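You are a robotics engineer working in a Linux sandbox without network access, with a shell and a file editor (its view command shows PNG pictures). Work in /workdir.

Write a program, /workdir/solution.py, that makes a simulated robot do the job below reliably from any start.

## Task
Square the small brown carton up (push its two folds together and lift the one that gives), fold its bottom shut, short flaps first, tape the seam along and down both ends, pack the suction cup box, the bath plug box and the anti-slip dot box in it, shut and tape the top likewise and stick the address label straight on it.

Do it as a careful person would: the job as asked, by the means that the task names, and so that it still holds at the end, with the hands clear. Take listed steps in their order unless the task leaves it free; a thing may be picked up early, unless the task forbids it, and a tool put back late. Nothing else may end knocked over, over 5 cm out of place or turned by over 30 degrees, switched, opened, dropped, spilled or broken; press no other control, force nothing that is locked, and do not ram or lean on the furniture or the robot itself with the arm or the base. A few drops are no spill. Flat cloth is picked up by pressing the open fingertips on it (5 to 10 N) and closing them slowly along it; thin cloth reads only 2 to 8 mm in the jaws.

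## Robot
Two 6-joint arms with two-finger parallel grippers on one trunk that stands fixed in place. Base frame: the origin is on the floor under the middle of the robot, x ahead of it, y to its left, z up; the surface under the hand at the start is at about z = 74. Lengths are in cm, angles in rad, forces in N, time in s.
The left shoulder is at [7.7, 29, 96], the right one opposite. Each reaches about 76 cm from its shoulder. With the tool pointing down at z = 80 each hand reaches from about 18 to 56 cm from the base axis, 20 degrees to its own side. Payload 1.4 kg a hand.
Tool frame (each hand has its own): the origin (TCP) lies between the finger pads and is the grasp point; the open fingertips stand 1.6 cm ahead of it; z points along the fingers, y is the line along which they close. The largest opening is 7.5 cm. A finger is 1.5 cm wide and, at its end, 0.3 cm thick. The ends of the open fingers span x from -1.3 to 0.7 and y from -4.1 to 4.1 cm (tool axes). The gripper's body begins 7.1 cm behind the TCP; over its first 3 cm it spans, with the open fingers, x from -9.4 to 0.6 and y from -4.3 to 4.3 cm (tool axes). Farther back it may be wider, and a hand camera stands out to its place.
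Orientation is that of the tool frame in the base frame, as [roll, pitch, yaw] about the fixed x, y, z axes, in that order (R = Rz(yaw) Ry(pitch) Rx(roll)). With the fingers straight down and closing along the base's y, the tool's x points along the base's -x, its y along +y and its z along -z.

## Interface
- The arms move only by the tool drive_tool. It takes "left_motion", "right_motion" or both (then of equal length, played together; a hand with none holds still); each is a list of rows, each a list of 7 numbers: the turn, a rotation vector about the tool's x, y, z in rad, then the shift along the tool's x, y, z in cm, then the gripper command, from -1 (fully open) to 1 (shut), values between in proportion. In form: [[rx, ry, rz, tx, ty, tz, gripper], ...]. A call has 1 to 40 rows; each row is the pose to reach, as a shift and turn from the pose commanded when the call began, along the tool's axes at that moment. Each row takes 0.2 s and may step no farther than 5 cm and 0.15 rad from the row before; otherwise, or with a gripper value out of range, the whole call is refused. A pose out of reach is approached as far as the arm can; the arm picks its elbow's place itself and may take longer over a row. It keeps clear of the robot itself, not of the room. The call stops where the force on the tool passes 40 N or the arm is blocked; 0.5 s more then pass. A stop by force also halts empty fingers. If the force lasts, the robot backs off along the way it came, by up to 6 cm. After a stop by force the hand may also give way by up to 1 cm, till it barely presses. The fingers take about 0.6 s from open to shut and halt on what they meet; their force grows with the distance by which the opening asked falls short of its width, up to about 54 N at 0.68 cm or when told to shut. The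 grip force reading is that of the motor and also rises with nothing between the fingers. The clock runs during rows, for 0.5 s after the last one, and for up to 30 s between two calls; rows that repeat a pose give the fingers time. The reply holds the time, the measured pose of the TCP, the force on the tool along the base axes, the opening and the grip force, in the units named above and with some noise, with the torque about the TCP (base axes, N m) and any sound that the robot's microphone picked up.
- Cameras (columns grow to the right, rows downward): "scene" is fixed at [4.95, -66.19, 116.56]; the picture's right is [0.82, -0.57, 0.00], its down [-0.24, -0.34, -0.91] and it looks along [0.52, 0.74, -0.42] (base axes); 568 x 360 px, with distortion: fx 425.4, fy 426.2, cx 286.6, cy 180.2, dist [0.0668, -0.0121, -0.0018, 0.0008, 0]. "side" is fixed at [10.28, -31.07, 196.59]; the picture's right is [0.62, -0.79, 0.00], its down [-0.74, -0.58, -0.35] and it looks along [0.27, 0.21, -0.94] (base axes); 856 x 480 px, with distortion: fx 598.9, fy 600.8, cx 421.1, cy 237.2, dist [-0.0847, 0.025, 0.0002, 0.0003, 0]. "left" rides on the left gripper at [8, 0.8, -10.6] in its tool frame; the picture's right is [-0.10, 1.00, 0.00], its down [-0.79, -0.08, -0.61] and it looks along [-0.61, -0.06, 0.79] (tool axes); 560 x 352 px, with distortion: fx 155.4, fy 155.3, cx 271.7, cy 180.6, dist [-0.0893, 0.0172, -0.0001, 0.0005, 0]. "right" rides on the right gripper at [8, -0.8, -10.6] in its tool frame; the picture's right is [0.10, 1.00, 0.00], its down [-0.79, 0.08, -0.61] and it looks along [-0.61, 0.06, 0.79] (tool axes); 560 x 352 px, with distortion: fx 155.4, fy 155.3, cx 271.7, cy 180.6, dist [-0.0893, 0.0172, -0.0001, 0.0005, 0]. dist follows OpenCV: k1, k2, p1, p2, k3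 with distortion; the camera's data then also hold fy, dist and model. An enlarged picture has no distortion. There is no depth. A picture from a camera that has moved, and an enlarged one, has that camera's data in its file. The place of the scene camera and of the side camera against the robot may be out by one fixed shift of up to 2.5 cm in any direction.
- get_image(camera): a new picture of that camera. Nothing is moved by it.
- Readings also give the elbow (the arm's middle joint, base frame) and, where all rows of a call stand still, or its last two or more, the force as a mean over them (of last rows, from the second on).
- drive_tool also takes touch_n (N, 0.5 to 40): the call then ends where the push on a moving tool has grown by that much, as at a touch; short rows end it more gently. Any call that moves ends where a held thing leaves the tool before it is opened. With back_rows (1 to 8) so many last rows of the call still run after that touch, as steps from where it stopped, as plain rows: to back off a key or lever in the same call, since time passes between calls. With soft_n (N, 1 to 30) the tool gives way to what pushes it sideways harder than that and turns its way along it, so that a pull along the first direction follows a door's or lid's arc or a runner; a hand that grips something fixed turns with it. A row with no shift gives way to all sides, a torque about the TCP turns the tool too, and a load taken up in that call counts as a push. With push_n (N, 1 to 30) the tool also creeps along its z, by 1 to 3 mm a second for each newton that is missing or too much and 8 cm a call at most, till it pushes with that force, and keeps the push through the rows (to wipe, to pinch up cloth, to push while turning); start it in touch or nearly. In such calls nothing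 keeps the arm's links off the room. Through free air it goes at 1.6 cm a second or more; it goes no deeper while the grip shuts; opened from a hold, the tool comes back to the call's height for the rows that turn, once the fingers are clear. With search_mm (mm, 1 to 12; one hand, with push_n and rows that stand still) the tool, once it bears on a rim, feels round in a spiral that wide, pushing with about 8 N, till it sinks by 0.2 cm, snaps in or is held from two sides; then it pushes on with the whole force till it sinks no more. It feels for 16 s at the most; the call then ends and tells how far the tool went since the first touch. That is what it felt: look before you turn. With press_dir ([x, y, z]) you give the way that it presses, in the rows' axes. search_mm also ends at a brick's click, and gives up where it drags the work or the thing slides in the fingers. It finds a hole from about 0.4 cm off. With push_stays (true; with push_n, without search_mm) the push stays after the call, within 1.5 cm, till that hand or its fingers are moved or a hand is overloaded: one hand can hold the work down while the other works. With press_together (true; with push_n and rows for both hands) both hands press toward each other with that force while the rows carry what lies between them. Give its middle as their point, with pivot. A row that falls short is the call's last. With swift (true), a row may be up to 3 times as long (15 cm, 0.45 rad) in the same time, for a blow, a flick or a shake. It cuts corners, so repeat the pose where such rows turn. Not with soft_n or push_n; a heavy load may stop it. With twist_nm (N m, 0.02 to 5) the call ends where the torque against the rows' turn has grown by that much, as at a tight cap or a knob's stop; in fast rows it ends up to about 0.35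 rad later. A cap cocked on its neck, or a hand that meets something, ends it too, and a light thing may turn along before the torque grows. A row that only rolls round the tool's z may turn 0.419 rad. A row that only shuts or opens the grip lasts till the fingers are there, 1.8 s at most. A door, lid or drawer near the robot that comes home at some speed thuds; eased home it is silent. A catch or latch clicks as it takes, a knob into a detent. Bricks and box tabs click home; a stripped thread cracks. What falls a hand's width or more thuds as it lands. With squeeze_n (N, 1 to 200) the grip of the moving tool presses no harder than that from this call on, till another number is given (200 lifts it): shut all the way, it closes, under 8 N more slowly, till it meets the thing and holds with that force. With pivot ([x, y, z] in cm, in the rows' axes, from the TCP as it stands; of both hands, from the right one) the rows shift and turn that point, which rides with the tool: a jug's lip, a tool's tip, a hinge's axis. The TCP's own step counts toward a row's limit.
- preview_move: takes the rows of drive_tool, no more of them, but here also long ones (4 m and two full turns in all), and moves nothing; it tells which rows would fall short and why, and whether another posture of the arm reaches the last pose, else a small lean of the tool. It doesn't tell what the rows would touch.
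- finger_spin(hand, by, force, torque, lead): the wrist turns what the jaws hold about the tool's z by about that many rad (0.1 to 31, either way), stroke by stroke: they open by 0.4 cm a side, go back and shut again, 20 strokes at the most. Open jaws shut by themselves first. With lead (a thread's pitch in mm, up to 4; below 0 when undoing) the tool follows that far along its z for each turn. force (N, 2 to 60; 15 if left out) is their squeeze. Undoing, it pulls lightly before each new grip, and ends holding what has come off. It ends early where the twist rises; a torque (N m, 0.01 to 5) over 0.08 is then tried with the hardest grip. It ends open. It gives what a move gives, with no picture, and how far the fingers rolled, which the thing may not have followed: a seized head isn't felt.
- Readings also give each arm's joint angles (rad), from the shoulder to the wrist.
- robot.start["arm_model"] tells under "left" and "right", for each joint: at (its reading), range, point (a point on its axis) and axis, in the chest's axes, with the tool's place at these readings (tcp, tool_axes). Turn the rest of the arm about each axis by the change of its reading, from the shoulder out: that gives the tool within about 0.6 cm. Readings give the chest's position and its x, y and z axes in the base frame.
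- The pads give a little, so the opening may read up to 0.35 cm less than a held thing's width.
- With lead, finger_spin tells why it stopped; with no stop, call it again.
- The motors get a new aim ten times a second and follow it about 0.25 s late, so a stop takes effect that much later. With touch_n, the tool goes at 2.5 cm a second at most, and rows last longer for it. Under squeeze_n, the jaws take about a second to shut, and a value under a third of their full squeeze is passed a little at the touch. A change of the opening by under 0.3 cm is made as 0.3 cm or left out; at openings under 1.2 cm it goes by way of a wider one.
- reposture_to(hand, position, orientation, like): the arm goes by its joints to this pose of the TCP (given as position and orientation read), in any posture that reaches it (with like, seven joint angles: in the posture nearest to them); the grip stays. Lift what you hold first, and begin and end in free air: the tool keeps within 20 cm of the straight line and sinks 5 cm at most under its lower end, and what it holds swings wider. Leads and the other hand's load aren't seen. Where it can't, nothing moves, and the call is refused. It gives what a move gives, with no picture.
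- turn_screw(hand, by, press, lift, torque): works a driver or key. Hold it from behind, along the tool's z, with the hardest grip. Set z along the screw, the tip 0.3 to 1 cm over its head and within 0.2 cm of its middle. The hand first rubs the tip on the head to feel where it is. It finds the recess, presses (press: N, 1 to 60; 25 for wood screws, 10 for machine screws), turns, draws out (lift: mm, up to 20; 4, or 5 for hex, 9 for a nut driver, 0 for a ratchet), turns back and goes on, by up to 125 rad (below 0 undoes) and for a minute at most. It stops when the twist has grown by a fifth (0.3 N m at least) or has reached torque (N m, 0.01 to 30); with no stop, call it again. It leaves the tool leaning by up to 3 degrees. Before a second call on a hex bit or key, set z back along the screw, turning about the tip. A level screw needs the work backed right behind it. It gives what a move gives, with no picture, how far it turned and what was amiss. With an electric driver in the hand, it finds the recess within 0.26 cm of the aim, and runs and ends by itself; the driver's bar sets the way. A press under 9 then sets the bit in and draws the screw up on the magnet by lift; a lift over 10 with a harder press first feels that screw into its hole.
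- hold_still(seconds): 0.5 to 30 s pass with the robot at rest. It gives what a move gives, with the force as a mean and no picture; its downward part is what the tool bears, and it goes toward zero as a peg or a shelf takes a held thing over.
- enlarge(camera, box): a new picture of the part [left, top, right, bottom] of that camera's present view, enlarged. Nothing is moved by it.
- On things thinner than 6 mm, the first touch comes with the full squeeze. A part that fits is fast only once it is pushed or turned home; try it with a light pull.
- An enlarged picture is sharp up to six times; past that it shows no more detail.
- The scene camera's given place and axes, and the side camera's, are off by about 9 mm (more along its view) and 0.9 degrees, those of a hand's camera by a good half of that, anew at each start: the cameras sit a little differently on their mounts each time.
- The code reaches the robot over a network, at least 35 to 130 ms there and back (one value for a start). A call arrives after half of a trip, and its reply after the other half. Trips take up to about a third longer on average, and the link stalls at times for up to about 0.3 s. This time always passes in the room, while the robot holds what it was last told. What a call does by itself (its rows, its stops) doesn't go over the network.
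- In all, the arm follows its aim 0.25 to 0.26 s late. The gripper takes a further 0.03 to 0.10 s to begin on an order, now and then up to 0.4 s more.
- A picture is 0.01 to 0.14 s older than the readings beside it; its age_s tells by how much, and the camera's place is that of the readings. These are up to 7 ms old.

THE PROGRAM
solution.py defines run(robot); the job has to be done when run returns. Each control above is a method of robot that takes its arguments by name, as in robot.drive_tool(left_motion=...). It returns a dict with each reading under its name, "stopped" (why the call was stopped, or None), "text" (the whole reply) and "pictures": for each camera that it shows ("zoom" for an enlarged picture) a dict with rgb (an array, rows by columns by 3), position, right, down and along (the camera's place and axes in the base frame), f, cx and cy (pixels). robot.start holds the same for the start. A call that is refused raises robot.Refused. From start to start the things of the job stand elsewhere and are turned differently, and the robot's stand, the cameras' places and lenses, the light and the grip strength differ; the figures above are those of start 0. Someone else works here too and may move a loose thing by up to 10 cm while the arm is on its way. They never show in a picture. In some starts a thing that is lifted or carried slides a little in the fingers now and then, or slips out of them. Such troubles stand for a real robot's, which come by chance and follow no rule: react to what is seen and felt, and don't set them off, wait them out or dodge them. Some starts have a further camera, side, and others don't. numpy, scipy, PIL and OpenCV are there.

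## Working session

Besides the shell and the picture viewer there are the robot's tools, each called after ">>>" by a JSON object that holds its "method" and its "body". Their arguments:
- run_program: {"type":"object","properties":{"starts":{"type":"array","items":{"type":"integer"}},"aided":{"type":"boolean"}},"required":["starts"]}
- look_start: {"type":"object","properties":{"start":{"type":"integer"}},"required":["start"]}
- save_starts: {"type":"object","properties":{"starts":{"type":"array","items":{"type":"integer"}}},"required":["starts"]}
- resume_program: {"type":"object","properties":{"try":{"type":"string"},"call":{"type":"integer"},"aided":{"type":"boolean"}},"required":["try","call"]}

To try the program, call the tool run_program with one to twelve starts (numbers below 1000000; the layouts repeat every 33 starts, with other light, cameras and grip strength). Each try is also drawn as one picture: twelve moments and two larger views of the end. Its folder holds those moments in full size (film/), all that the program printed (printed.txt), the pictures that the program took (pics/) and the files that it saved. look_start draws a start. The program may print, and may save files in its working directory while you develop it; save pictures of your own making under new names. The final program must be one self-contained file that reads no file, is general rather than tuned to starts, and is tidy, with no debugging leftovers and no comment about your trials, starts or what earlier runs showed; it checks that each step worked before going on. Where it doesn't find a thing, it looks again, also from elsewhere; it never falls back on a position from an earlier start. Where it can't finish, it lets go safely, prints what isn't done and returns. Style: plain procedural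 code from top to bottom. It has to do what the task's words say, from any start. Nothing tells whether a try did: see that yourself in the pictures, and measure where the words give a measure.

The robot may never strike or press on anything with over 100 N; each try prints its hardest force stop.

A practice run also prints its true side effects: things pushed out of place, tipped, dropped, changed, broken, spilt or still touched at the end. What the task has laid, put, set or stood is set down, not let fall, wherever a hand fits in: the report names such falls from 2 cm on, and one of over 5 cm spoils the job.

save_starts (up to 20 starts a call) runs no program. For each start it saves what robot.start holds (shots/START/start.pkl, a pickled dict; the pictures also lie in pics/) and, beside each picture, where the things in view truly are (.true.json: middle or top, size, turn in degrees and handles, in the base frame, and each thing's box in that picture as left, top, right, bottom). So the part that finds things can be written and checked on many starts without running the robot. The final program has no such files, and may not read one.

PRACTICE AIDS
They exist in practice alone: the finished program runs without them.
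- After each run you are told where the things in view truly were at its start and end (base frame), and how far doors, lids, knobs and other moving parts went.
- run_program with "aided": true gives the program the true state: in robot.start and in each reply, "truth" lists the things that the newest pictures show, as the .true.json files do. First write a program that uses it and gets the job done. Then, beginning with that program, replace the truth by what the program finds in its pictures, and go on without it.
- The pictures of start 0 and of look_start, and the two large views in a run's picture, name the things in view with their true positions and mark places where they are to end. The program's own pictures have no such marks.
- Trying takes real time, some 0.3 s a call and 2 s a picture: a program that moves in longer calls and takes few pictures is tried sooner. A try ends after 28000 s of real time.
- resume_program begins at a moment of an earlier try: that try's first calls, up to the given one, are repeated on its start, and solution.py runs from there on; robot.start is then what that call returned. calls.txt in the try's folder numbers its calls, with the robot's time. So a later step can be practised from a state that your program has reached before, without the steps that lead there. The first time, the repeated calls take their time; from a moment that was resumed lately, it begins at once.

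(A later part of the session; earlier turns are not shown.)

>>> {"method": "run_program", "body": {"starts": [406,407,408,409,410,411,412,413,414,415,416,417]}}

```text
start 406: the program ran to its end; ended at 1039 s after 550 calls; force stops 0; side effects: none; picture: runs/094_start406/film.png
truly, at the start (base frame, cm): small brown carton middle [49.4, -4.5, 74.2], turned -79.0 degrees; suction cup box middle [48.2, 16.7, 75.8], turned 176.0 degrees; small brown carton inside top [45.0, -5.4, 81.8], turned -79.0 degrees; bath plug box middle [48.2, 35.4, 75.5], turned 170.0 degrees; anti-slip dot box middle [37.8, 32.3, 75.3], turned 71.0 degrees; address label middle [67.3, 17.4, 81.5], turned -116.0 degrees; small brown carton left bottom flap middle [40.4, -2.8, 74.8], turned to 0.0 degrees (shut 90.0, open 0.0); small brown carton front bottom flap middle [40.7, -6.3, 74.2], turned to 0.0 degrees (shut 90.0, open 0.0); small brown carton back bottom flap middle [43.7, -21.0, 75.1], turned to 0.0 degrees (shut 90.0, open 0.0); small brown carton left wall middle [48.7, -1.1, 74.8], turned to 2.0 degrees (shut 90.0, open 0.0); small brown carton right bottom flap middle [44.7, -24.3, 74.4], turned to -0.0 degrees (shut 90.0, open 0.0); small brown carton back wall middle [52.4, -19.2, 75.1], turned to 178.0 degrees (shut 90.0, open 0.0); small brown carton right wall middle [53.1, -22.7, 74.4], turned to 2.0 degrees (shut 90.0, open 0.0); small brown carton left top flap middle [57.0, 0.6, 74.8], turned to 0.0 degrees (shut 90.0, open 0.0); small brown carton front top flap middle [58.1, -2.8, 74.2], turned to 0.0 degrees (shut 90.0, open 0.0); door lever middle [17.3, 54.5, 102.1], turned to -0.0 degrees (shut 0.0, open 40.0)
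truly, at the end (base frame, cm): small brown carton middle [45.9, -2.4, 79.2], turned -37.0 degrees; address label middle [39.7, -11.0, 84.5], turned -127.0 degrees; door lever middle [17.3, 54.5, 102.1], turned to -0.0 degrees (shut 0.0, open 40.0); small brown carton back top flap middle [39.4, -11.9, 84.3], turned to 90.3 degrees (shut 90.0, open 0.0); small brown carton back wall middle [37.1, -15.0, 79.2], turned to 92.4 degrees (shut 90.0, open 0.0); small brown carton right top flap middle [47.3, -13.2, 83.9], turned to 90.0 degrees (shut 90.0, open 0.0); small brown carton left top flap middle [35.7, -4.1, 83.9], turned to 90.0 degrees (shut 90.0, open 0.0); small brown carton right wall middle [50.4, -15.4, 79.2], turned to 87.6 degrees (shut 90.0, open 0.0); small brown carton back bottom flap middle [39.4, -11.9, 74.2], turned to 90.0 degrees (shut 90.0, open 0.0); blue tape gun middle [49.4, -46.4, 76.9], turned 5.0 degrees; small brown carton front top flap middle [43.6, -5.4, 84.3], turned to 90.2 degrees (shut 90.0, open 0.0); small brown carton left wall middle [32.6, -2.0, 79.2], turned to 87.6 degrees (shut 90.0, open 0.0)
truly, parts that move: small brown carton left bottom flap turns from 90 (shut) to 0 (open) degrees: 0 at the start, 0 to 163.9 on the way, 90 at the end; small brown carton front bottom flap turns from 90 (shut) to 0 (open) degrees: 0 at the start, -3.6 to 90.5 on the way, 90.2 at the end; small brown carton back bottom flap turns from 90 (shut) to 0 (open) degrees: 0 at the start, -8.6 to 90.5 on the way, 90 at the end; small brown carton left wall turns from 90 (shut) to 0 (open) degrees: 2 at the start, 2 to 135 on the way, 87.6 at the end; small brown carton right bottom flap turns from 90 (shut) to 0 (open) degrees: -0 at the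 start, -0 to 165.2 on the way, 89.9 at the end; small brown carton back wall turns from 90 (shut) to 0 (open) degrees: 178 at the start, 45 to 178 on the way, 92.4 at the end; small brown carton right wall turns from 90 (shut) to 0 (open) degrees: 2 at the start, 2 to 135 on the way, 87.6 at the end; small brown carton left top flap turns from 90 (shut) to 0 (open) degrees: 0 at the start, 0 to 149.3 on the way, 90 at the end
The carton is packed, taped and labelled.

start 407: the program ran to its end; ended at 1257 s after 645 calls; force stops 0; side effects: none; picture: runs/094_start407/film.png
truly, at the start (base frame, cm): suction cup box middle [46.7, 2.6, 75.8], turned -143.0 degrees; small brown carton inside top [36.2, -15.4, 81.8], turned -151.0 degrees; bath plug box middle [57.1, -7.0, 75.5], turned -61.0 degrees; anti-slip dot box middle [60.4, 8.6, 75.3], turned 169.0 degrees; address label middle [64.3, -14.4, 81.5], turned -137.0 degrees; door middle [34.7, 64.3, 99.9], turned to 0.0 degrees (shut 0.0, open 100.0); door lever middle [55.4, 44.2, 102.1], turned to -0.0 degrees (shut 0.0, open 40.0); small brown carton back wall middle [25.2, -26.5, 75.1], turned to 178.0 degrees (shut 90.0, open 0.0); small brown carton back top flap middle [29.5, -34.3, 75.1], turned to 0.0 degrees (shut 90.0, open 0.0); small brown carton back bottom flap middle [20.9, -18.8, 75.1], turned to 0.0 degrees (shut 90.0, open 0.0); small brown carton right top flap middle [26.2, -35.7, 74.4], turned to -0.0 degrees (shut 90.0, open 0.0); small brown carton left wall middle [41.4, -17.7, 74.8], turned to 2.0 degrees (shut 90.0, open 0.0); small brown carton right bottom flap middle [18.0, -20.8, 74.4], turned to -0.0 degrees (shut 90.0, open 0.0); small brown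 carton front top flap middle [42.6, -27.1, 74.2], turned to 0.0 degrees (shut 90.0, open 0.0); small brown carton left top flap middle [45.5, -25.1, 74.8], turned to 0.0 degrees (shut 90.0, open 0.0); small brown carton front bottom flap middle [34.1, -11.6, 74.2], turned to 0.0 degrees (shut 90.0, open 0.0)
truly, at the end (base frame, cm): small brown carton middle [44.4, -4.1, 79.2], turned -36.0 degrees; address label middle [38.7, -12.9, 84.5], turned -125.0 degrees; small brown carton back top flap middle [37.9, -13.7, 84.3], turned to 90.3 degrees (shut 90.0, open 0.0); small brown carton back wall middle [35.7, -16.8, 79.2], turned to 91.3 degrees (shut 90.0, open 0.0); door lever middle [55.4, 44.2, 102.1], turned to -0.0 degrees (shut 0.0, open 40.0); small brown carton right top flap middle [46.0, -14.8, 83.9], turned to 90.0 degrees (shut 90.0, open 0.0); leaflet middle [50.9, -46.9, 87.3], turned -136.0 degrees; small brown carton left top flap middle [34.1, -6.1, 83.9], turned to 90.0 degrees (shut 90.0, open 0.0); small brown carton right wall middle [49.1, -16.9, 79.2], turned to 88.7 degrees (shut 90.0, open 0.0); door middle [34.7, 64.3, 99.9], turned to 0.0 degrees (shut 0.0, open 100.0); small brown carton front top flap middle [42.2, -7.2, 84.3], turned to 90.2 degrees (shut 90.0, open 0.0); small brown carton back bottom flap middle [37.9, -13.7, 74.2], turned to 90.0 degrees (shut 90.0, open 0.0); small brown carton left wall middle [30.9, -3.9, 79.2], turned to 88.7 degrees (shut 90.0, open 0.0); blue tape gun middle [15.2, -59.8, 76.9], turned -46.0 degrees
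truly, parts that move: door turns from 0 (shut) to 100 (open) degrees: 0 at the start, 0 to 0 on the way, 0 at the end; door lever turns from 0 (shut) to 40 (open) degrees: -0 at the start, -0 to -0 on the way, -0 at the end; small brown carton back wall turns from 90 (shut) to 0 (open) degrees: 178 at the start, 45 to 178 on the way, 91.3 at the end; small brown carton back top flap turns from 90 (shut) to 0 (open) degrees: 0 at the start, -0.1 to 90.3 on the way, 90.3 at the end; small brown carton back bottom flap turns from 90 (shut) to 0 (open) degrees: 0 at the start, -6.5 to 90.5 on the way, 90 at the end; small brown carton right top flap turns from 90 (shut) to 0 (open) degrees: -0 at the start, -0 to 143.7 on the way, 90 at the end; small brown carton left wall turns from 90 (shut) to 0 (open) degrees: 2 at the start, 2 to 135 on the way, 88.7 at the end; small brown carton right bottom flap turns from 90 (shut) to 0 (open) degrees: -0 at the start, -0 to 165.2 on the way, 89.9 at the end
Could not pack the anti-slip dot box: the left hand finds no free way.
The carton is packed, taped and labelled.

start 408: the program ran to its end; ended at 937 s after 263 calls; force stops 0; side effects: none; picture: runs/094_start408/film.png
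truly, at the start (base frame, cm): small brown carton middle [36.7, -10.3, 74.2], turned -78.0 degrees; suction cup box middle [26.0, 9.9, 75.8], turned -158.0 degrees; small brown carton inside top [32.3, -11.2, 81.8], turned -78.0 degrees; bath plug box middle [39.6, 11.7, 75.5], turned -171.0 degrees; anti-slip dot box middle [30.6, 29.5, 75.3], turned 61.0 degrees; address label middle [47.5, 18.5, 81.5], turned -77.0 degrees; small brown carton left bottom flap middle [27.7, -8.6, 74.8], turned to 0.0 degrees (shut 90.0, open 0.0); small brown carton front bottom flap middle [28.0, -12.1, 74.2], turned to 0.0 degrees (shut 90.0, open 0.0); small brown carton left wall middle [36.0, -6.8, 74.8], turned to 2.0 degrees (shut 90.0, open 0.0); small brown carton left top flap middle [44.3, -5.1, 74.8], turned to 0.0 degrees (shut 90.0, open 0.0); small brown carton back bottom flap middle [31.2, -26.8, 75.1], turned to 0.0 degrees (shut 90.0, open 0.0); small brown carton front top flap middle [45.4, -8.4, 74.2], turned to 0.0 degrees (shut 90.0, open 0.0); small brown carton back wall middle [39.9, -24.9, 75.1], turned to 178.0 degrees (shut 90.0, open 0.0); label feeder middle [50.8, 19.3, 77.7], turned -77.0 degrees; small brown carton right bottom flap middle [32.3, -30.1, 74.4], turned to -0.0 degrees (shut 90.0, open 0.0); small brown carton right wall middle [40.6, -28.4, 74.4], turned to 2.0 degrees (shut 90.0, open 0.0)
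truly, at the end (base frame, cm): small brown carton middle [32.7, -10.4, 86.4], turned -44.0 degrees; suction cup box middle [24.9, 9.8, 75.8], turned -158.0 degrees; small brown carton inside top [37.3, -5.6, 92.3], turned -44.0 degrees; bath plug box middle [40.5, 10.2, 75.5], turned -169.0 degrees; anti-slip dot box middle [30.6, 29.5, 75.3], turned 61.0 degrees; address label middle [47.5, 18.5, 81.5], turned -77.0 degrees; small brown carton left bottom flap middle [28.9, 1.3, 96.2], turned to 0.1 degrees (shut 90.0, open 0.0); small brown carton front bottom flap middle [31.5, -11.7, 95.1], turned to 0.1 degrees (shut 90.0, open 0.0); small brown carton back bottom flap middle [42.6, -1.0, 98.2], turned to -5.8 degrees (shut 90.0, open 0.0); small brown carton left wall middle [30.1, 2.5, 87.9], turned to 87.6 degrees (shut 90.0, open 0.0); small brown carton back wall middle [43.6, 0.0, 89.4], turned to 92.4 degrees (shut 90.0, open 0.0); small brown carton left top flap middle [31.3, 3.7, 79.6], turned to 0.2 degrees (shut 90.0, open 0.0); small brown carton back top flap middle [44.8, 1.3, 80.7], turned to -0.3 degrees (shut 90.0, open 0.0); label feeder middle [50.8, 19.3, 77.7], turned -77.0 degrees; small brown carton right bottom flap middle [45.1, -14.2, 96.2], turned to 0.0 degrees (shut 90.0, open 0.0); small brown carton front top flap middle [34.0, -9.1, 77.7], turned to 1.3 degrees (shut 90.0, open 0.0)
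truly, parts that move: small brown carton left bottom flap turns from 90 (shut) to 0 (open) degrees: 0 at the start, 0 to 0.1 on the way, 0.1 at the end; small brown carton front bottom flap turns from 90 (shut) to 0 (open) degrees: 0 at the start, 0 to 0.1 on the way, 0.1 at the end; small brown carton left wall turns from 90 (shut) to 0 (open) degrees: 2 at the start, 2 to 135 on the way, 87.6 at the end; small brown carton left top flap turns from 90 (shut) to 0 (open) degrees: 0 at the start, 0 to 0.2 on the way, 0.2 at the end; small brown carton back bottom flap turns from 90 (shut) to 0 (open) degrees: 0 at the start, -17.5 to 0 on the way, -5.8 at the end; small brown carton front top flap turns from 90 (shut) to 0 (open) degrees: 0 at the start, 0 to 1.3 on the way, 1.3 at the end; small brown carton back wall turns from 90 (shut) to 0 (open) degrees: 178 at the start, 45 to 178 on the way, 92.4 at the end; small brown carton right bottom flap turns from 90 (shut) to 0 (open) degrees: -0 at the start, -0 to -0 on the way, 0 at the end
Could not fold the short bottom flaps: the carton is not to be seen.
Could not get clear: the carton is not to be seen.
Could not fold the short bottom flaps: the carton is not to be seen.
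Could not get clear: the carton is not to be seen.
Could not fold the short bottom flaps: the carton is not to be seen.
Could not get clear: the carton is not to be seen.
Could not fold the short bottom flaps: the carton is not to be seen.
Could not get clear: the carton is not to be seen.
Could not fold the short bottom flaps: the carton is not to be seen.
Could not get clear: the carton is not to be seen.
Could not fold the short bottom flaps: the carton is not to be seen.
Could not get clear: the carton is not to be seen.
Not done: fold the short bottom flaps; fold the long bottom flaps; tape the bottom; turn the carton over; pack the bath plug box; pack the suction cup box; pack the anti-slip dot box; fold the short top flaps; fold the long top flaps; tape the top; put the tape gun back; take the label; stick the label on; take the hands clear.

start 409: the program ran to its end; ended at 1085 s after 565 calls; force stops 0; side effects: none; picture: runs/094_start409/film.png
truly, at the start (base frame, cm): small brown carton middle [36.9, -14.8, 74.2], turned -102.0 degrees; suction cup box middle [39.8, 16.4, 75.8], turned -29.0 degrees; small brown carton inside top [32.5, -13.9, 81.8], turned -102.0 degrees; bath plug box middle [50.2, 1.3, 75.5], turned -158.0 degrees; anti-slip dot box middle [49.9, 32.5, 75.3], turned -70.0 degrees; address label middle [64.0, 6.4, 81.5], turned -78.0 degrees; small brown carton left bottom flap middle [29.3, -9.6, 74.8], turned to 0.0 degrees (shut 90.0, open 0.0); small brown carton front bottom flap middle [28.2, -12.9, 74.2], turned to 0.0 degrees (shut 90.0, open 0.0); small brown carton left wall middle [37.6, -11.4, 74.8], turned to 2.0 degrees (shut 90.0, open 0.0); small brown carton back bottom flap middle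 [25.1, -27.6, 75.1], turned to 0.0 degrees (shut 90.0, open 0.0); small brown carton back wall middle [33.7, -29.4, 75.1], turned to 178.0 degrees (shut 90.0, open 0.0); small brown carton left top flap middle [46.0, -13.2, 74.8], turned to 0.0 degrees (shut 90.0, open 0.0); small brown carton front top flap middle [45.6, -16.7, 74.2], turned to 0.0 degrees (shut 90.0, open 0.0); small brown carton back top flap middle [42.4, -31.3, 75.1], turned to 0.0 degrees (shut 90.0, open 0.0); label feeder middle [67.2, 7.1, 77.7], turned -78.0 degrees; leaflet middle [67.0, -23.5, 87.3], turned -95.0 degrees
truly, at the end (base frame, cm): small brown carton middle [43.8, -2.3, 79.2], turned -35.0 degrees; address label middle [38.0, -11.5, 84.5], turned -126.0 degrees; door lever middle [13.3, 50.7, 102.1], turned to -0.0 degrees (shut 0.0, open 40.0); small brown carton back top flap middle [37.5, -11.9, 84.3], turned to 90.2 degrees (shut 90.0, open 0.0); small brown carton back wall middle [35.3, -15.0, 79.2], turned to 91.4 degrees (shut 90.0, open 0.0); small brown carton right top flap middle [45.5, -12.9, 83.9], turned to 89.9 degrees (shut 90.0, open 0.0); small brown carton left top flap middle [33.6, -4.4, 83.9], turned to 89.9 degrees (shut 90.0, open 0.0); small brown carton front top flap middle [41.6, -5.4, 84.3], turned to 90.2 degrees (shut 90.0, open 0.0); small brown carton left wall middle [30.4, -2.2, 79.2], turned to 88.6 degrees (shut 90.0, open 0.0); blue tape gun middle [50.2, -56.2, 76.9], turned -5.0 degrees; leaflet middle [67.0, -23.5, 87.3], turned -95.0 degrees; spare tape roll middle [66.2, 34.8, 76.4], turned 175.0 degrees
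truly, parts that move: small brown carton left bottom flap turns from 90 (shut) to 0 (open) degrees: 0 at the start, 0 to 164.5 on the way, 90 at the end; small brown carton front bottom flap turns from 90 (shut) to 0 (open) degrees: 0 at the start, -5.6 to 90.7 on the way, 90 at the end; small brown carton left wall turns from 90 (shut) to 0 (open) degrees: 2 at the start, 2 to 135 on the way, 88.6 at the end; small brown carton back bottom flap turns from 90 (shut) to 0 (open) degrees: 0 at the start, -15.6 to 90.7 on the way, 90 at the end; small brown carton back wall turns from 90 (shut) to 0 (open) degrees: 178 at the start, 45 to 178 on the way, 91.4 at the end; small brown carton left top flap turns from 90 (shut) to 0 (open) degrees: 0 at the start, 0 to 149.4 on the way, 89.9 at the end; small brown carton front top flap turns from 90 (shut) to 0 (open) degrees: 0 at the start, -7.5 to 90.3 on the way, 90.2 at the end; small brown carton back top flap turns from 90 (shut) to 0 (open) degrees: 0 at the start, -0.7 to 90.3 on the way, 90.2 at the end
The carton is packed, taped and labelled.

start 410: the program ran to its end; ended at 1204 s after 646 calls; force stops 0; side effects: none; picture: runs/094_start410/film.png
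truly, at the start (base frame, cm): small brown carton middle [40.3, -16.7, 74.2], turned -86.0 degrees; suction cup box middle [42.6, 2.9, 75.8], turned -48.0 degrees; small brown carton inside top [35.8, -17.1, 81.8], turned -86.0 degrees; bath plug box middle [57.1, 3.9, 75.5], turned 120.0 degrees; anti-slip dot box middle [56.2, 16.9, 75.3], turned 134.0 degrees; address label middle [66.2, 3.2, 81.5], turned -96.0 degrees; small brown carton left bottom flap middle [31.5, -13.9, 74.8], turned to 0.0 degrees (shut 90.0, open 0.0); small brown carton front bottom flap middle [31.4, -17.4, 74.2], turned to 0.0 degrees (shut 90.0, open 0.0); small brown carton left wall middle [40.0, -13.2, 74.8], turned to 2.0 degrees (shut 90.0, open 0.0); small brown carton back bottom flap middle [32.5, -32.3, 75.1], turned to 0.0 degrees (shut 90.0, open 0.0); small brown carton back wall middle [41.4, -31.7, 75.1], turned to 178.0 degrees (shut 90.0, open 0.0); small brown carton right bottom flap middle [33.2, -35.8, 74.4], turned to -0.0 degrees (shut 90.0, open 0.0); small brown carton left top flap middle [48.5, -12.6, 74.8], turned to 0.0 degrees (shut 90.0, open 0.0); small brown carton front top flap middle [49.1, -16.1, 74.2], turned to 0.0 degrees (shut 90.0, open 0.0); small brown carton right wall middle [41.7, -35.2, 74.4], turned to 2.0 degrees (shut 90.0, open 0.0); small brown carton back top flap middle [50.2, -31.0, 75.1], turned to 0.0 degrees (shut 90.0, open 0.0)
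truly, at the end (base frame, cm): address label middle [39.0, -6.7, 84.5], turned -125.0 degrees; door lever middle [19.7, 46.3, 102.1], turned to -0.0 degrees (shut 0.0, open 40.0); small brown carton back wall middle [36.0, -10.7, 79.2], turned to 91.2 degrees (shut 90.0, open 0.0); small brown carton back top flap middle [38.3, -7.6, 84.3], turned to 90.3 degrees (shut 90.0, open 0.0); small brown carton right top flap middle [46.3, -8.8, 83.9], turned to 90.0 degrees (shut 90.0, open 0.0); small brown carton left wall middle [31.4, 2.2, 79.2], turned to 88.8 degrees (shut 90.0, open 0.0); small brown carton left top flap middle [34.6, 0.0, 83.9], turned to 90.0 degrees (shut 90.0, open 0.0); small brown carton right wall middle [49.4, -11.0, 79.2], turned to 88.8 degrees (shut 90.0, open 0.0); door middle [-9.1, 48.6, 99.9], turned to 0.0 degrees (shut 0.0, open 100.0); small brown carton front top flap middle [42.6, -1.2, 84.3], turned to 90.2 degrees (shut 90.0, open 0.0); blue tape gun middle [51.3, -58.5, 76.9], turned -2.0 degrees
truly, parts that move: small brown carton left bottom flap turns from 90 (shut) to 0 (open) degrees: 0 at the start, 0 to 164.4 on the way, 89.8 at the end; small brown carton front bottom flap turns from 90 (shut) to 0 (open) degrees: 0 at the start, -4.4 to 90.7 on the way, 90.1 at the end; small brown carton left wall turns from 90 (shut) to 0 (open) degrees: 2 at the start, 2 to 135 on the way, 88.8 at the end; small brown carton back bottom flap turns from 90 (shut) to 0 (open) degrees: 0 at the start, -9.2 to 90.6 on the way, 90 at the end; small brown carton back wall turns from 90 (shut) to 0 (open) degrees: 178 at the start, 45 to 178 on the way, 91.2 at the end; small brown carton right bottom flap turns from 90 (shut) to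 0 (open) degrees: -0 at the start, -0 to 160 on the way, 90 at the end; small brown carton left top flap turns from 90 (shut) to 0 (open) degrees: 0 at the start, 0 to 149.7 on the way, 90 at the end; small brown carton front top flap turns from 90 (shut) to 0 (open) degrees: 0 at the start, -9.2 to 90.3 on the way, 90.2 at the end
Could not fold the short bottom flaps: the carton was moved.
Could not fold the short bottom flaps: the carton was moved.
Could not pack the suction cup box: the suction cup box slipped from the fingers.
The carton is packed, taped and labelled.

start 411: the program ran to its end; ended at 1048 s after 546 calls; force stops 0; side effects: none; picture: runs/094_start411/film.png
truly, at the start (base frame, cm): small brown carton middle [43.5, -6.1, 74.2], turned -90.0 degrees; suction cup box middle [42.7, 15.8, 75.8], turned -97.0 degrees; small brown carton inside top [39.0, -6.1, 81.8], turned -90.0 degrees; bath plug box middle [39.3, 40.5, 75.5], turned -1.0 degrees; anti-slip dot box middle [30.1, 21.3, 75.3], turned 120.0 degrees; address label middle [60.2, 20.3, 81.5], turned -99.0 degrees; small brown carton left bottom flap middle [35.0, -2.5, 74.8], turned to 0.0 degrees (shut 90.0, open 0.0); small brown carton front bottom flap middle [34.6, -6.1, 74.2], turned to 0.0 degrees (shut 90.0, open 0.0); small brown carton left wall middle [43.5, -2.6, 74.8], turned to 2.0 degrees (shut 90.0, open 0.0); small brown carton back bottom flap middle [34.6, -21.0, 75.1], turned to 0.0 degrees (shut 90.0, open 0.0); small brown carton back wall middle [43.5, -21.1, 75.1], turned to 178.0 degrees (shut 90.0, open 0.0); small brown carton right bottom flap middle [35.0, -24.6, 74.4], turned to -0.0 degrees (shut 90.0, open 0.0);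 small brown carton left top flap middle [52.0, -2.6, 74.8], turned to 0.0 degrees (shut 90.0, open 0.0); small brown carton right wall middle [43.5, -24.6, 74.4], turned to 2.0 degrees (shut 90.0, open 0.0); small brown carton front top flap middle [52.4, -6.1, 74.2], turned to 0.0 degrees (shut 90.0, open 0.0); small brown carton back top flap middle [52.4, -21.1, 75.1], turned to 0.0 degrees (shut 90.0, open 0.0)
truly, at the end (base frame, cm): small brown carton middle [44.1, -3.8, 79.2], turned -37.0 degrees; address label middle [38.4, -12.4, 84.5], turned -125.0 degrees; small brown carton back top flap middle [37.5, -13.2, 84.3], turned to 90.2 degrees (shut 90.0, open 0.0); small brown carton back wall middle [35.2, -16.3, 79.2], turned to 91.4 degrees (shut 90.0, open 0.0); small brown carton right top flap middle [45.5, -14.5, 83.9], turned to 89.9 degrees (shut 90.0, open 0.0); small brown carton left top flap middle [33.8, -5.5, 83.9], turned to 89.9 degrees (shut 90.0, open 0.0); small brown carton right wall middle [48.6, -16.7, 79.2], turned to 88.6 degrees (shut 90.0, open 0.0); blue tape gun middle [47.3, -45.3, 76.9], turned -1.0 degrees; small brown carton front top flap middle [41.8, -6.8, 84.3], turned to 90.2 degrees (shut 90.0, open 0.0); door lever middle [3.4, 52.7, 102.1], turned to -0.0 degrees (shut 0.0, open 40.0); small brown carton left wall middle [30.7, -3.3, 79.2], turned to 88.6 degrees (shut 90.0, open 0.0); spare tape roll middle [58.1, 45.0, 76.4], turned -176.0 degrees; label feeder middle [63.5, 19.8, 77.7], turned -99.0 degrees; spare tape roll middle [66.8, 34.5, 76.4], turned -176.0 degrees; leaflet middle [67.0, -13.1, 87.3], turned -87.0 degrees
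truly, parts that move: small brown carton left bottom flap turns from 90 (shut) to 0 (open) degrees: 0 at the start, 0 to 163 on the way, 89.9 at the end; small brown carton front bottom flap turns from 90 (shut) to 0 (open) degrees: 0 at the start, -4.2 to 90.5 on the way, 90.2 at the end; small brown carton left wall turns from 90 (shut) to 0 (open) degrees: 2 at the start, 2 to 135 on the way, 88.6 at the end; small brown carton back bottom flap turns from 90 (shut) to 0 (open) degrees: 0 at the start, -7.6 to 90.6 on the way, 90 at the end; small brown carton back wall turns from 90 (shut) to 0 (open) degrees: 178 at the start, 45 to 178 on the way, 91.4 at the end; small brown carton right bottom flap turns from 90 (shut) to 0 (open) degrees: -0 at the start, -0 to 162.3 on the way, 89.9 at the end; small brown carton left top flap turns from 90 (shut) to 0 (open) degrees: 0 at the start, 0 to 149.1 on the way, 89.9 at the end; small brown carton right wall turns from 90 (shut) to 0 (open) degrees: 2 at the start, 2 to 135 on the way, 88.6 at the end
The carton is packed, taped and labelled.

start 412: the program ran to its end; ended at 1116 s after 581 calls; force stops 0; side effects: none; picture: runs/094_start412/film.png
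truly, at the start (base frame, cm): suction cup box middle [52.0, 37.4, 75.8], turned -10.0 degrees; small brown carton inside top [34.2, 2.2, 81.8], turned -97.0 degrees; bath plug box middle [32.7, 20.8, 75.5], turned -149.0 degrees; anti-slip dot box middle [40.9, 46.9, 75.3], turned 173.0 degrees; address label middle [56.3, 23.4, 81.5], turned -72.0 degrees; small brown carton front bottom flap middle [29.8, 2.8, 74.2], turned to 0.0 degrees (shut 90.0, open 0.0); small brown carton left bottom flap middle [30.6, 6.2, 74.8], turned to 0.0 degrees (shut 90.0, open 0.0); small brown carton back bottom flap middle [28.0, -12.1, 75.1], turned to 0.0 degrees (shut 90.0, open 0.0); small brown carton left wall middle [39.0, 5.2, 74.8], turned to 2.0 degrees (shut 90.0, open 0.0); small brown carton back wall middle [36.8, -13.2, 75.1], turned to 178.0 degrees (shut 90.0, open 0.0); small brown carton right bottom flap middle [28.0, -15.7, 74.4], turned to -0.0 degrees (shut 90.0, open 0.0); small brown carton right wall middle [36.4, -16.7, 74.4], turned to 2.0 degrees (shut 90.0, open 0.0); small brown carton left top flap middle [47.4, 4.2, 74.8], turned to 0.0 degrees (shut 90.0, open 0.0); small brown carton front top flap middle [47.4, 0.7, 74.2], turned to 0.0 degrees (shut 90.0, open 0.0); small brown carton back top flap middle [45.6, -14.2, 75.1], turned to 0.0 degrees (shut 90.0, open 0.0); small brown carton right top flap middle [44.8, -17.7, 74.4], turned to -0.0 degrees (shut 90.0, open 0.0)
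truly, at the end (base frame, cm): small brown carton middle [43.6, -2.2, 79.2], turned -45.0 degrees; address label middle [36.7, -9.7, 84.5], turned -134.0 degrees; small brown carton back top flap middle [36.0, -10.8, 84.3], turned to 90.2 degrees (shut 90.0, open 0.0); small brown carton back wall middle [33.3, -13.6, 79.2], turned to 92.6 degrees (shut 90.0, open 0.0); small brown carton right top flap middle [43.6, -13.2, 83.9], turned to 89.9 degrees (shut 90.0, open 0.0); small brown carton right wall middle [46.4, -15.7, 79.2], turned to 87.4 degrees (shut 90.0, open 0.0); small brown carton front top flap middle [40.9, -4.9, 84.3], turned to 90.2 degrees (shut 90.0, open 0.0); small brown carton back bottom flap middle [36.0, -10.8, 74.2], turned to 90.0 degrees (shut 90.0, open 0.0); small brown carton left top flap middle [33.3, -2.6, 83.9], turned to 89.9 degrees (shut 90.0, open 0.0); blue tape gun middle [53.2, -38.4, 76.9], turned 0.0 degrees; label feeder middle [59.5, 24.4, 77.7], turned -72.0 degrees; door lever middle [1.4, 57.2, 102.1], turned to -0.0 degrees (shut 0.0, open 40.0); small brown carton left wall middle [30.5, 0.0, 79.2], turned to 87.4 degrees (shut 90.0, open 0.0); spare tape roll middle [56.4, 51.8, 76.4], turned -174.0 degrees; spare tape roll middle [65.6, 41.8, 76.4], turned -174.0 degrees
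truly, parts that move: small brown carton front bottom flap turns from 90 (shut) to 0 (open) degrees: 0 at the start, -20.4 to 90.5 on the way, 90 at the end; small brown carton left bottom flap turns from 90 (shut) to 0 (open) degrees: 0 at the start, 0 to 163.9 on the way, 89.9 at the end; small brown carton back bottom flap turns from 90 (shut) to 0 (open) degrees: 0 at the start, -34.4 to 90.5 on the way, 90 at the end; small brown carton left wall turns from 90 (shut) to 0 (open) degrees: 2 at the start, 2 to 135 on the way, 87.4 at the end; small brown carton back wall turns from 90 (shut) to 0 (open) degrees: 178 at the start, 45 to 178 on the way, 92.6 at the end; small brown carton right bottom flap turns from 90 (shut) to 0 (open) degrees: -0 at the start, -0 to 162.9 on the way, 89.9 at the end; small brown carton right wall turns from 90 (shut) to 0 (open) degrees: 2 at the start, 2 to 135 on the way, 87.4 at the end; small brown carton left top flap turns from 90 (shut) to 0 (open) degrees: 0 at the start, -0.8 to 149.5 on the way, 89.9 at the end
Could not fold the short bottom flaps: something blocks the short flaps.
Could not get clear: the right hand finds no free way.
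Could not get clear: the left hand finds no free way.
The carton is packed, taped and labelled.

start 413: the program ran to its end; ended at 1075 s after 578 calls; force stops 0; side effects: none; picture: runs/094_start413/film.png
truly, at the start (base frame, cm): suction cup box middle [33.3, 4.2, 75.8], turned -97.0 degrees; small brown carton inside top [35.8, -13.4, 81.8], turned -87.0 degrees; bath plug box middle [53.1, 8.4, 75.5], turned -111.0 degrees; anti-slip dot box middle [36.4, 26.7, 75.3], turned -35.0 degrees; address label middle [62.2, 10.0, 81.5], turned -92.0 degrees; small brown carton left bottom flap middle [31.6, -10.1, 74.8], turned to 0.0 degrees (shut 90.0, open 0.0); small brown carton front bottom flap middle [31.4, -13.7, 74.2], turned to 0.0 degrees (shut 90.0, open 0.0); small brown carton left wall middle [40.1, -9.7, 74.8], turned to 2.0 degrees (shut 90.0, open 0.0); small brown carton back bottom flap middle [32.1, -28.6, 75.1], turned to 0.0 degrees (shut 90.0, open 0.0); small brown carton back wall middle [41.0, -28.2, 75.1], turned to 178.0 degrees (shut 90.0, open 0.0); small brown carton right bottom flap middle [32.7, -32.1, 74.4], turned to -0.0 degrees (shut 90.0, open 0.0); small brown carton left top flap middle [48.6, -9.3, 74.8], turned to 0.0 degrees (shut 90.0, open 0.0); small brown carton right wall middle [41.2, -31.7, 74.4], turned to 2.0 degrees (shut 90.0, open 0.0); small brown carton front top flap middle [49.1, -12.8, 74.2], turned to 0.0 degrees (shut 90.0, open 0.0); small brown carton back top flap middle [49.9, -27.8, 75.1], turned to 0.0 degrees (shut 90.0, open 0.0); small brown carton right top flap middle [49.7, -31.3, 74.4], turned to -0.0 degrees (shut 90.0, open 0.0)
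truly, at the end (base frame, cm): small brown carton middle [44.6, -3.5, 79.2], turned -39.0 degrees; address label middle [38.1, -12.1, 84.5], turned -130.0 degrees; door lever middle [13.3, 48.6, 102.1], turned to -0.0 degrees (shut 0.0, open 40.0); small brown carton back top flap middle [37.6, -12.7, 84.3], turned to 90.3 degrees (shut 90.0, open 0.0); small brown carton back wall middle [35.2, -15.7, 79.2], turned to 91.5 degrees (shut 90.0, open 0.0); small brown carton right top flap middle [45.5, -14.3, 83.9], turned to 90.0 degrees (shut 90.0, open 0.0); small brown carton right wall middle [48.6, -16.7, 79.2], turned to 88.5 degrees (shut 90.0, open 0.0); small brown carton left top flap middle [34.2, -4.9, 83.9], turned to 90.0 degrees (shut 90.0, open 0.0); small brown carton front top flap middle [42.2, -6.5, 84.3], turned to 90.2 degrees (shut 90.0, open 0.0); small brown carton back bottom flap middle [37.6, -12.7, 74.2], turned to 90.0 degrees (shut 90.0, open 0.0); blue tape gun middle [46.6, -53.2, 76.9], turned 8.0 degrees; small brown carton left wall middle [31.2, -2.6, 79.2], turned to 88.5 degrees (shut 90.0, open 0.0); spare tape roll middle [67.1, 35.9, 76.4], turned 178.0 degrees
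truly, parts that move: small brown carton left bottom flap turns from 90 (shut) to 0 (open) degrees: 0 at the start, 0 to 162.8 on the way, 89.9 at the end; small brown carton front bottom flap turns from 90 (shut) to 0 (open) degrees: 0 at the start, -1.8 to 90.7 on the way, 90 at the end; small brown carton left wall turns from 90 (shut) to 0 (open) degrees: 2 at the start, 2 to 135 on the way, 88.5 at the end; small brown carton back bottom flap turns from 90 (shut) to 0 (open) degrees: 0 at the start, -9.1 to 90.7 on the way, 90 at the end; small brown carton back wall turns from 90 (shut) to 0 (open) degrees: 178 at the start, 45 to 178 on the way, 91.5 at the end; small brown carton right bottom flap turns from 90 (shut) to 0 (open) degrees: -0 at the start, -0 to 166.7 on the way, 89.9 at the end; small brown carton left top flap turns from 90 (shut) to 0 (open) degrees: 0 at the start, 0 to 149.2 on the way, 90 at the end; small brown carton right wall turns from 90 (shut) to 0 (open) degrees: 2 at the start, 2 to 135 on the way, 88.5 at the end
The carton is packed, taped and labelled.

start 414: the program ran to its end; ended at 1099 s after 566 calls; force stops 0; side effects: none; picture: runs/094_start414/film.png
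truly, at the start (base frame, cm): small brown carton middle [48.5, 1.1, 74.2], turned -84.0 degrees; suction cup box middle [32.3, 24.7, 75.8], turned -98.0 degrees; small brown carton inside top [44.1, 0.6, 81.8], turned -84.0 degrees; bath plug box middle [47.2, 17.9, 75.5], turned 29.0 degrees; anti-slip dot box middle [31.8, 41.8, 75.3], turned 149.0 degrees; address label middle [58.8, 23.9, 81.5], turned -84.0 degrees; small brown carton left bottom flap middle [39.7, 3.6, 74.8], turned to 0.0 degrees (shut 90.0, open 0.0); small brown carton front bottom flap middle [39.7, 0.1, 74.2], turned to 0.0 degrees (shut 90.0, open 0.0); small brown carton back bottom flap middle [41.4, -14.8, 75.1], turned to 0.0 degrees (shut 90.0, open 0.0); small brown carton left wall middle [48.2, 4.6, 74.8], turned to 2.0 degrees (shut 90.0, open 0.0); small brown carton right bottom flap middle [42.2, -18.2, 74.4], turned to -0.0 degrees (shut 90.0, open 0.0); small brown carton back wall middle [50.2, -13.8, 75.1], turned to 178.0 degrees (shut 90.0, open 0.0); small brown carton right wall middle [50.6, -17.3, 74.4], turned to 2.0 degrees (shut 90.0, open 0.0); small brown carton left top flap middle [56.6, 5.6, 74.8], turned to 0.0 degrees (shut 90.0, open 0.0); small brown carton front top flap middle [57.4, 2.1, 74.2], turned to 0.0 degrees (shut 90.0, open 0.0); door lever middle [5.0, 55.2, 102.1], turned to -0.0 degrees (shut 0.0, open 40.0)
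truly, at the end (base frame, cm): small brown carton middle [46.1, -2.3, 79.2], turned -30.0 degrees; address label middle [41.1, -11.5, 84.5], turned -119.0 degrees; small brown carton back top flap middle [40.9, -12.6, 84.3], turned to 90.3 degrees (shut 90.0, open 0.0); small brown carton back wall middle [39.0, -15.9, 79.2], turned to 92.6 degrees (shut 90.0, open 0.0); small brown carton right top flap middle [48.9, -12.9, 83.9], turned to 90.0 degrees (shut 90.0, open 0.0); small brown carton left top flap middle [36.3, -5.2, 83.9], turned to 90.0 degrees (shut 90.0, open 0.0); door lever middle [5.0, 55.2, 102.1], turned to -0.0 degrees (shut 0.0, open 40.0); small brown carton back bottom flap middle [40.9, -12.6, 74.2], turned to 90.0 degrees (shut 90.0, open 0.0); small brown carton front top flap middle [44.2, -5.6, 84.3], turned to 90.2 degrees (shut 90.0, open 0.0); blue tape gun middle [52.8, -41.5, 76.9], turned 18.0 degrees; small brown carton right wall middle [52.2, -14.7, 79.2], turned to 87.4 degrees (shut 90.0, open 0.0); small brown carton left wall middle [32.9, -3.5, 79.2], turned to 87.4 degrees (shut 90.0, open 0.0); label feeder middle [62.1, 24.3, 77.7], turned -84.0 degrees; spare tape roll middle [60.1, 50.2, 76.4], turned -174.0 degrees
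truly, parts that move: small brown carton left bottom flap turns from 90 (shut) to 0 (open) degrees: 0 at the start, 0 to 165.1 on the way, 89.9 at the end; small brown carton front bottom flap turns from 90 (shut) to 0 (open) degrees: 0 at the start, -2.3 to 90.6 on the way, 90.2 at the end; small brown carton back bottom flap turns from 90 (shut) to 0 (open) degrees: 0 at the start, -7.5 to 90.6 on the way, 90 at the end; small brown carton left wall turns from 90 (shut) to 0 (open) degrees: 2 at the start, 2 to 135 on the way, 87.4 at the end; small brown carton right bottom flap turns from 90 (shut) to 0 (open) degrees: -0 at the start, -1.2 to 166.7 on the way, 89.9 at the end; small brown carton back wall turns from 90 (shut) to 0 (open) degrees: 178 at the start, 45 to 178 on the way, 92.6 at the end; small brown carton right wall turns from 90 (shut) to 0 (open) degrees: 2 at the start, 2 to 135 on the way, 87.4 at the end; small brown carton left top flap turns from 90 (shut) to 0 (open) degrees: 0 at the start, -0.7 to 149.4 on the way, 90 at the end
The carton is packed, taped and labelled.

start 415: the program ran to its end; ended at 1076 s after 595 calls; force stops 0; side effects: none; picture: runs/094_start415/film.png
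truly, at the start (base frame, cm): small brown carton middle [41.1, -9.3, 74.2], turned -95.0 degrees; suction cup box middle [40.4, 15.8, 75.8], turned -171.0 degrees; small brown carton inside top [36.7, -8.9, 81.8], turned -95.0 degrees; bath plug box middle [39.3, 35.1, 75.5], turned 18.0 degrees; anti-slip dot box middle [28.8, 27.5, 75.3], turned -85.0 degrees; address label middle [55.8, 11.0, 81.5], turned -95.0 degrees; small brown carton left bottom flap middle [33.0, -5.0, 74.8], turned to 0.0 degrees (shut 90.0, open 0.0); small brown carton front bottom flap middle [32.3, -8.5, 74.2], turned to 0.0 degrees (shut 90.0, open 0.0); small brown carton left wall middle [41.4, -5.8, 74.8], turned to 2.0 degrees (shut 90.0, open 0.0); small brown carton back bottom flap middle [31.0, -23.4, 75.1], turned to 0.0 degrees (shut 90.0, open 0.0); small brown carton back wall middle [39.8, -24.2, 75.1], turned to 178.0 degrees (shut 90.0, open 0.0); small brown carton right bottom flap middle [31.0, -27.0, 74.4], turned to -0.0 degrees (shut 90.0, open 0.0); small brown carton left top flap middle [49.9, -6.5, 74.8], turned to 0.0 degrees (shut 90.0, open 0.0); small brown carton right wall middle [39.5, -27.7, 74.4], turned to 2.0 degrees (shut 90.0, open 0.0); small brown carton front top flap middle [50.0, -10.1, 74.2], turned to 0.0 degrees (shut 90.0, open 0.0); small brown carton back top flap middle [48.7, -25.0, 75.1], turned to 0.0 degrees (shut 90.0, open 0.0)
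truly, at the end (base frame, cm): small brown carton middle [43.1, -6.4, 79.2], turned -44.0 degrees; address label middle [35.9, -14.1, 84.5], turned -134.0 degrees; small brown carton back top flap middle [35.5, -15.2, 84.3], turned to 90.3 degrees (shut 90.0, open 0.0); small brown carton back wall middle [32.8, -17.9, 79.2], turned to 92.6 degrees (shut 90.0, open 0.0); small brown carton right top flap middle [43.1, -17.4, 83.9], turned to 90.0 degrees (shut 90.0, open 0.0); small brown carton right wall middle [46.0, -20.0, 79.2], turned to 87.4 degrees (shut 90.0, open 0.0); door lever middle [9.3, 52.5, 102.1], turned to -0.0 degrees (shut 0.0, open 40.0); small brown carton front top flap middle [40.4, -9.2, 84.3], turned to 90.2 degrees (shut 90.0, open 0.0); blue tape gun middle [36.5, -51.0, 76.9], turned 5.0 degrees; small brown carton left top flap middle [32.8, -6.9, 83.9], turned to 90.0 degrees (shut 90.0, open 0.0); small brown carton back bottom flap middle [35.5, -15.2, 74.2], turned to 90.0 degrees (shut 90.0, open 0.0); small brown carton left wall middle [29.9, -4.4, 79.2], turned to 87.4 degrees (shut 90.0, open 0.0); leaflet middle [63.3, -21.8, 87.3], turned -96.0 degrees; spare tape roll middle [62.3, 36.5, 76.4], turned 175.0 degrees; label feeder middle [59.1, 10.7, 77.7], turned -95.0 degrees
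truly, parts that move: small brown carton left bottom flap turns from 90 (shut) to 0 (open) degrees: 0 at the start, 0 to 165.2 on the way, 90 at the end; small brown carton front bottom flap turns from 90 (shut) to 0 (open) degrees: 0 at the start, -5.8 to 90.6 on the way, 90.2 at the end; small brown carton left wall turns from 90 (shut) to 0 (open) degrees: 2 at the start, 2 to 135 on the way, 87.4 at the end; small brown carton back bottom flap turns from 90 (shut) to 0 (open) degrees: 0 at the start, -9.1 to 90.6 on the way, 90 at the end; small brown carton back wall turns from 90 (shut) to 0 (open) degrees: 178 at the start, 45 to 178 on the way, 92.6 at the end; small brown carton right bottom flap turns from 90 (shut) to 0 (open) degrees: -0 at the start, -1.4 to 165.6 on the way, 89.9 at the end; small brown carton left top flap turns from 90 (shut) to 0 (open) degrees: 0 at the start, 0 to 149.4 on the way, 90 at the end; small brown carton right wall turns from 90 (shut) to 0 (open) degrees: 2 at the start, 2 to 135 on the way, 87.4 at the end
Could not pack the suction cup box: the suction cup box slipped from the fingers.
The carton is packed, taped and labelled.

start 416: the program ran to its end; ended at 1173 s after 580 calls; force stops 0; side effects: none; picture: runs/094_start416/film.png
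truly, at the start (base frame, cm): suction cup box middle [56.2, 15.3, 75.8], turned -7.0 degrees; small brown carton inside top [44.1, -11.5, 81.8], turned -85.0 degrees; bath plug box middle [44.8, 24.2, 75.5], turned 172.0 degrees; anti-slip dot box middle [57.6, 26.1, 75.3], turned -179.0 degrees; address label middle [76.7, 9.0, 81.5], turned -112.0 degrees; door lever middle [25.8, 47.3, 102.1], turned to -0.0 degrees (shut 0.0, open 40.0); small brown carton left bottom flap middle [39.8, -8.4, 74.8], turned to 0.0 degrees (shut 90.0, open 0.0); small brown carton front bottom flap middle [39.7, -11.9, 74.2], turned to 0.0 degrees (shut 90.0, open 0.0); small brown carton left wall middle [48.2, -7.6, 74.8], turned to 2.0 degrees (shut 90.0, open 0.0); small brown carton back bottom flap middle [41.1, -26.9, 75.1], turned to 0.0 degrees (shut 90.0, open 0.0); small brown carton right bottom flap middle [41.9, -30.3, 74.4], turned to -0.0 degrees (shut 90.0, open 0.0); small brown carton back wall middle [50.0, -26.0, 75.1], turned to 178.0 degrees (shut 90.0, open 0.0); small brown carton left top flap middle [56.7, -6.8, 74.8], turned to 0.0 degrees (shut 90.0, open 0.0); small brown carton front top flap middle [57.4, -10.3, 74.2], turned to 0.0 degrees (shut 90.0, open 0.0); small brown carton right wall middle [50.3, -29.5, 74.4], turned to 2.0 degrees (shut 90.0, open 0.0)
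truly, at the end (base frame, cm): address label middle [46.8, -10.9, 84.5], turned -116.0 degrees; door lever middle [25.8, 47.3, 102.1], turned to -0.0 degrees (shut 0.0, open 40.0); small brown carton back wall middle [44.8, -15.2, 79.2], turned to 91.4 degrees (shut 90.0, open 0.0); small brown carton back top flap middle [46.5, -11.8, 84.3], turned to 90.3 degrees (shut 90.0, open 0.0); small brown carton left top flap middle [41.5, -4.9, 83.9], turned to 90.0 degrees (shut 90.0, open 0.0); small brown carton right top flap middle [54.6, -11.6, 83.9], turned to 90.0 degrees (shut 90.0, open 0.0); small brown carton left wall middle [38.0, -3.3, 79.2], turned to 88.6 degrees (shut 90.0, open 0.0); small brown carton back bottom flap middle [46.5, -11.8, 74.2], turned to 90.0 degrees (shut 90.0, open 0.0); small brown carton front top flap middle [49.6, -4.7, 84.3], turned to 90.2 degrees (shut 90.0, open 0.0); small brown carton right wall middle [58.1, -13.2, 79.2], turned to 88.6 degrees (shut 90.0, open 0.0); door middle [-3.0, 48.6, 99.9], turned to 0.0 degrees (shut 0.0, open 100.0)
truly, parts that move: door lever turns from 0 (shut) to 40 (open) degrees: -0 at the start, -0 to -0 on the way, -0 at the end; small brown carton left bottom flap turns from 90 (shut) to 0 (open) degrees: 0 at the start, 0 to 166 on the way, 89.8 at the end; small brown carton front bottom flap turns from 90 (shut) to 0 (open) degrees: 0 at the start, -4.8 to 90.6 on the way, 90 at the end; small brown carton left wall turns from 90 (shut) to 0 (open) degrees: 2 at the start, 2 to 135 on the way, 88.6 at the end; small brown carton back bottom flap turns from 90 (shut) to 0 (open) degrees: 0 at the start, -7.5 to 90.6 on the way, 90 at the end; small brown carton right bottom flap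 turns from 90 (shut) to 0 (open) degrees: -0 at the start, -0 to 163.1 on the way, 89.8 at the end; small brown carton back wall turns from 90 (shut) to 0 (open) degrees: 178 at the start, 45 to 178 on the way, 91.4 at the end; small brown carton left top flap turns from 90 (shut) to 0 (open) degrees: 0 at the start, 0 to 149.5 on the way, 90 at the end
The carton is packed, taped and labelled.

start 417: the program ran to its end; ended at 1066 s after 574 calls; force stops 1, the hardest at 40 N; side effects: none; picture: runs/094_start417/film.png
truly, at the start (base frame, cm): small brown carton middle [39.2, -2.8, 74.2], turned -81.0 degrees; suction cup box middle [31.8, 18.1, 75.8], turned -38.0 degrees; small brown carton inside top [34.8, -3.5, 81.8], turned -81.0 degrees; bath plug box middle [33.1, 31.6, 75.5], turned -141.0 degrees; anti-slip dot box middle [45.2, 36.3, 75.3], turned 53.0 degrees; address label middle [58.8, 20.6, 81.5], turned -90.0 degrees; small brown carton left bottom flap middle [30.3, -0.7, 74.8], turned to 0.0 degrees (shut 90.0, open 0.0); small brown carton front bottom flap middle [30.5, -4.3, 74.2], turned to 0.0 degrees (shut 90.0, open 0.0); small brown carton left wall middle [38.7, 0.7, 74.8], turned to 2.0 degrees (shut 90.0, open 0.0); small brown carton back bottom flap middle [32.9, -19.1, 75.1], turned to 0.0 degrees (shut 90.0, open 0.0); small brown carton back wall middle [41.7, -17.6, 75.1], turned to 178.0 degrees (shut 90.0, open 0.0); small brown carton right bottom flap middle [33.9, -22.5, 74.4], turned to -0.0 degrees (shut 90.0, open 0.0); small brown carton left top flap middle [47.0, 2.0, 74.8], turned to 0.0 degrees (shut 90.0, open 0.0); small brown carton front top flap middle [48.0, -1.4, 74.2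], turned to 0.0 degrees (shut 90.0, open 0.0); small brown carton right wall middle [42.3, -21.1, 74.4], turned to 2.0 degrees (shut 90.0, open 0.0); small brown carton back top flap middle [50.5, -16.1, 75.1], turned to 0.0 degrees (shut 90.0, open 0.0)
truly, at the end (base frame, cm): small brown carton middle [44.3, -2.1, 79.2], turned -37.0 degrees; address label middle [38.2, -10.5, 84.5], turned -127.0 degrees; small brown carton back top flap middle [37.8, -11.7, 84.3], turned to 90.2 degrees (shut 90.0, open 0.0); small brown carton back wall middle [35.5, -14.7, 79.2], turned to 92.6 degrees (shut 90.0, open 0.0); small brown carton right top flap middle [45.7, -13.0, 83.9], turned to 89.9 degrees (shut 90.0, open 0.0); door lever middle [6.2, 52.7, 102.1], turned to -0.0 degrees (shut 0.0, open 40.0); small brown carton right wall middle [48.8, -15.2, 79.2], turned to 87.4 degrees (shut 90.0, open 0.0); small brown carton left top flap middle [34.1, -3.8, 83.9], turned to 89.9 degrees (shut 90.0, open 0.0); small brown carton front top flap middle [42.0, -5.1, 84.3], turned to 90.2 degrees (shut 90.0, open 0.0); blue tape gun middle [52.2, -45.3, 76.9], turned 17.0 degrees; small brown carton left wall middle [31.0, -1.7, 79.2], turned to 87.4 degrees (shut 90.0, open 0.0); label feeder middle [62.1, 20.5, 77.7], turned -90.0 degrees; spare tape roll middle [61.2, 47.2, 76.4], turned -174.0 degrees
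truly, parts that move: small brown carton left bottom flap turns from 90 (shut) to 0 (open) degrees: 0 at the start, 0 to 163.4 on the way, 90 at the end; small brown carton front bottom flap turns from 90 (shut) to 0 (open) degrees: 0 at the start, -2.9 to 90.5 on the way, 90.3 at the end; small brown carton left wall turns from 90 (shut) to 0 (open) degrees: 2 at the start, 2 to 135 on the way, 87.4 at the end; small brown carton back bottom flap turns from 90 (shut) to 0 (open) degrees: 0 at the start, -8.4 to 90.5 on the way, 90 at the end; small brown carton back wall turns from 90 (shut) to 0 (open) degrees: 178 at the start, 45 to 178 on the way, 92.6 at the end; small brown carton right bottom flap turns from 90 (shut) to 0 (open) degrees: -0 at the start, -0 to 163.3 on the way, 89.9 at the end; small brown carton left top flap turns from 90 (shut) to 0 (open) degrees: 0 at the start, 0 to 149.2 on the way, 89.9 at the end; small brown carton front top flap turns from 90 (shut) to 0 (open) degrees: 0 at the start, -9.1 to 90.3 on the way, 90.2 at the end
Could not pack the suction cup box: the suction cup box slipped from the fingers.
The carton is packed, taped and labelled.
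```

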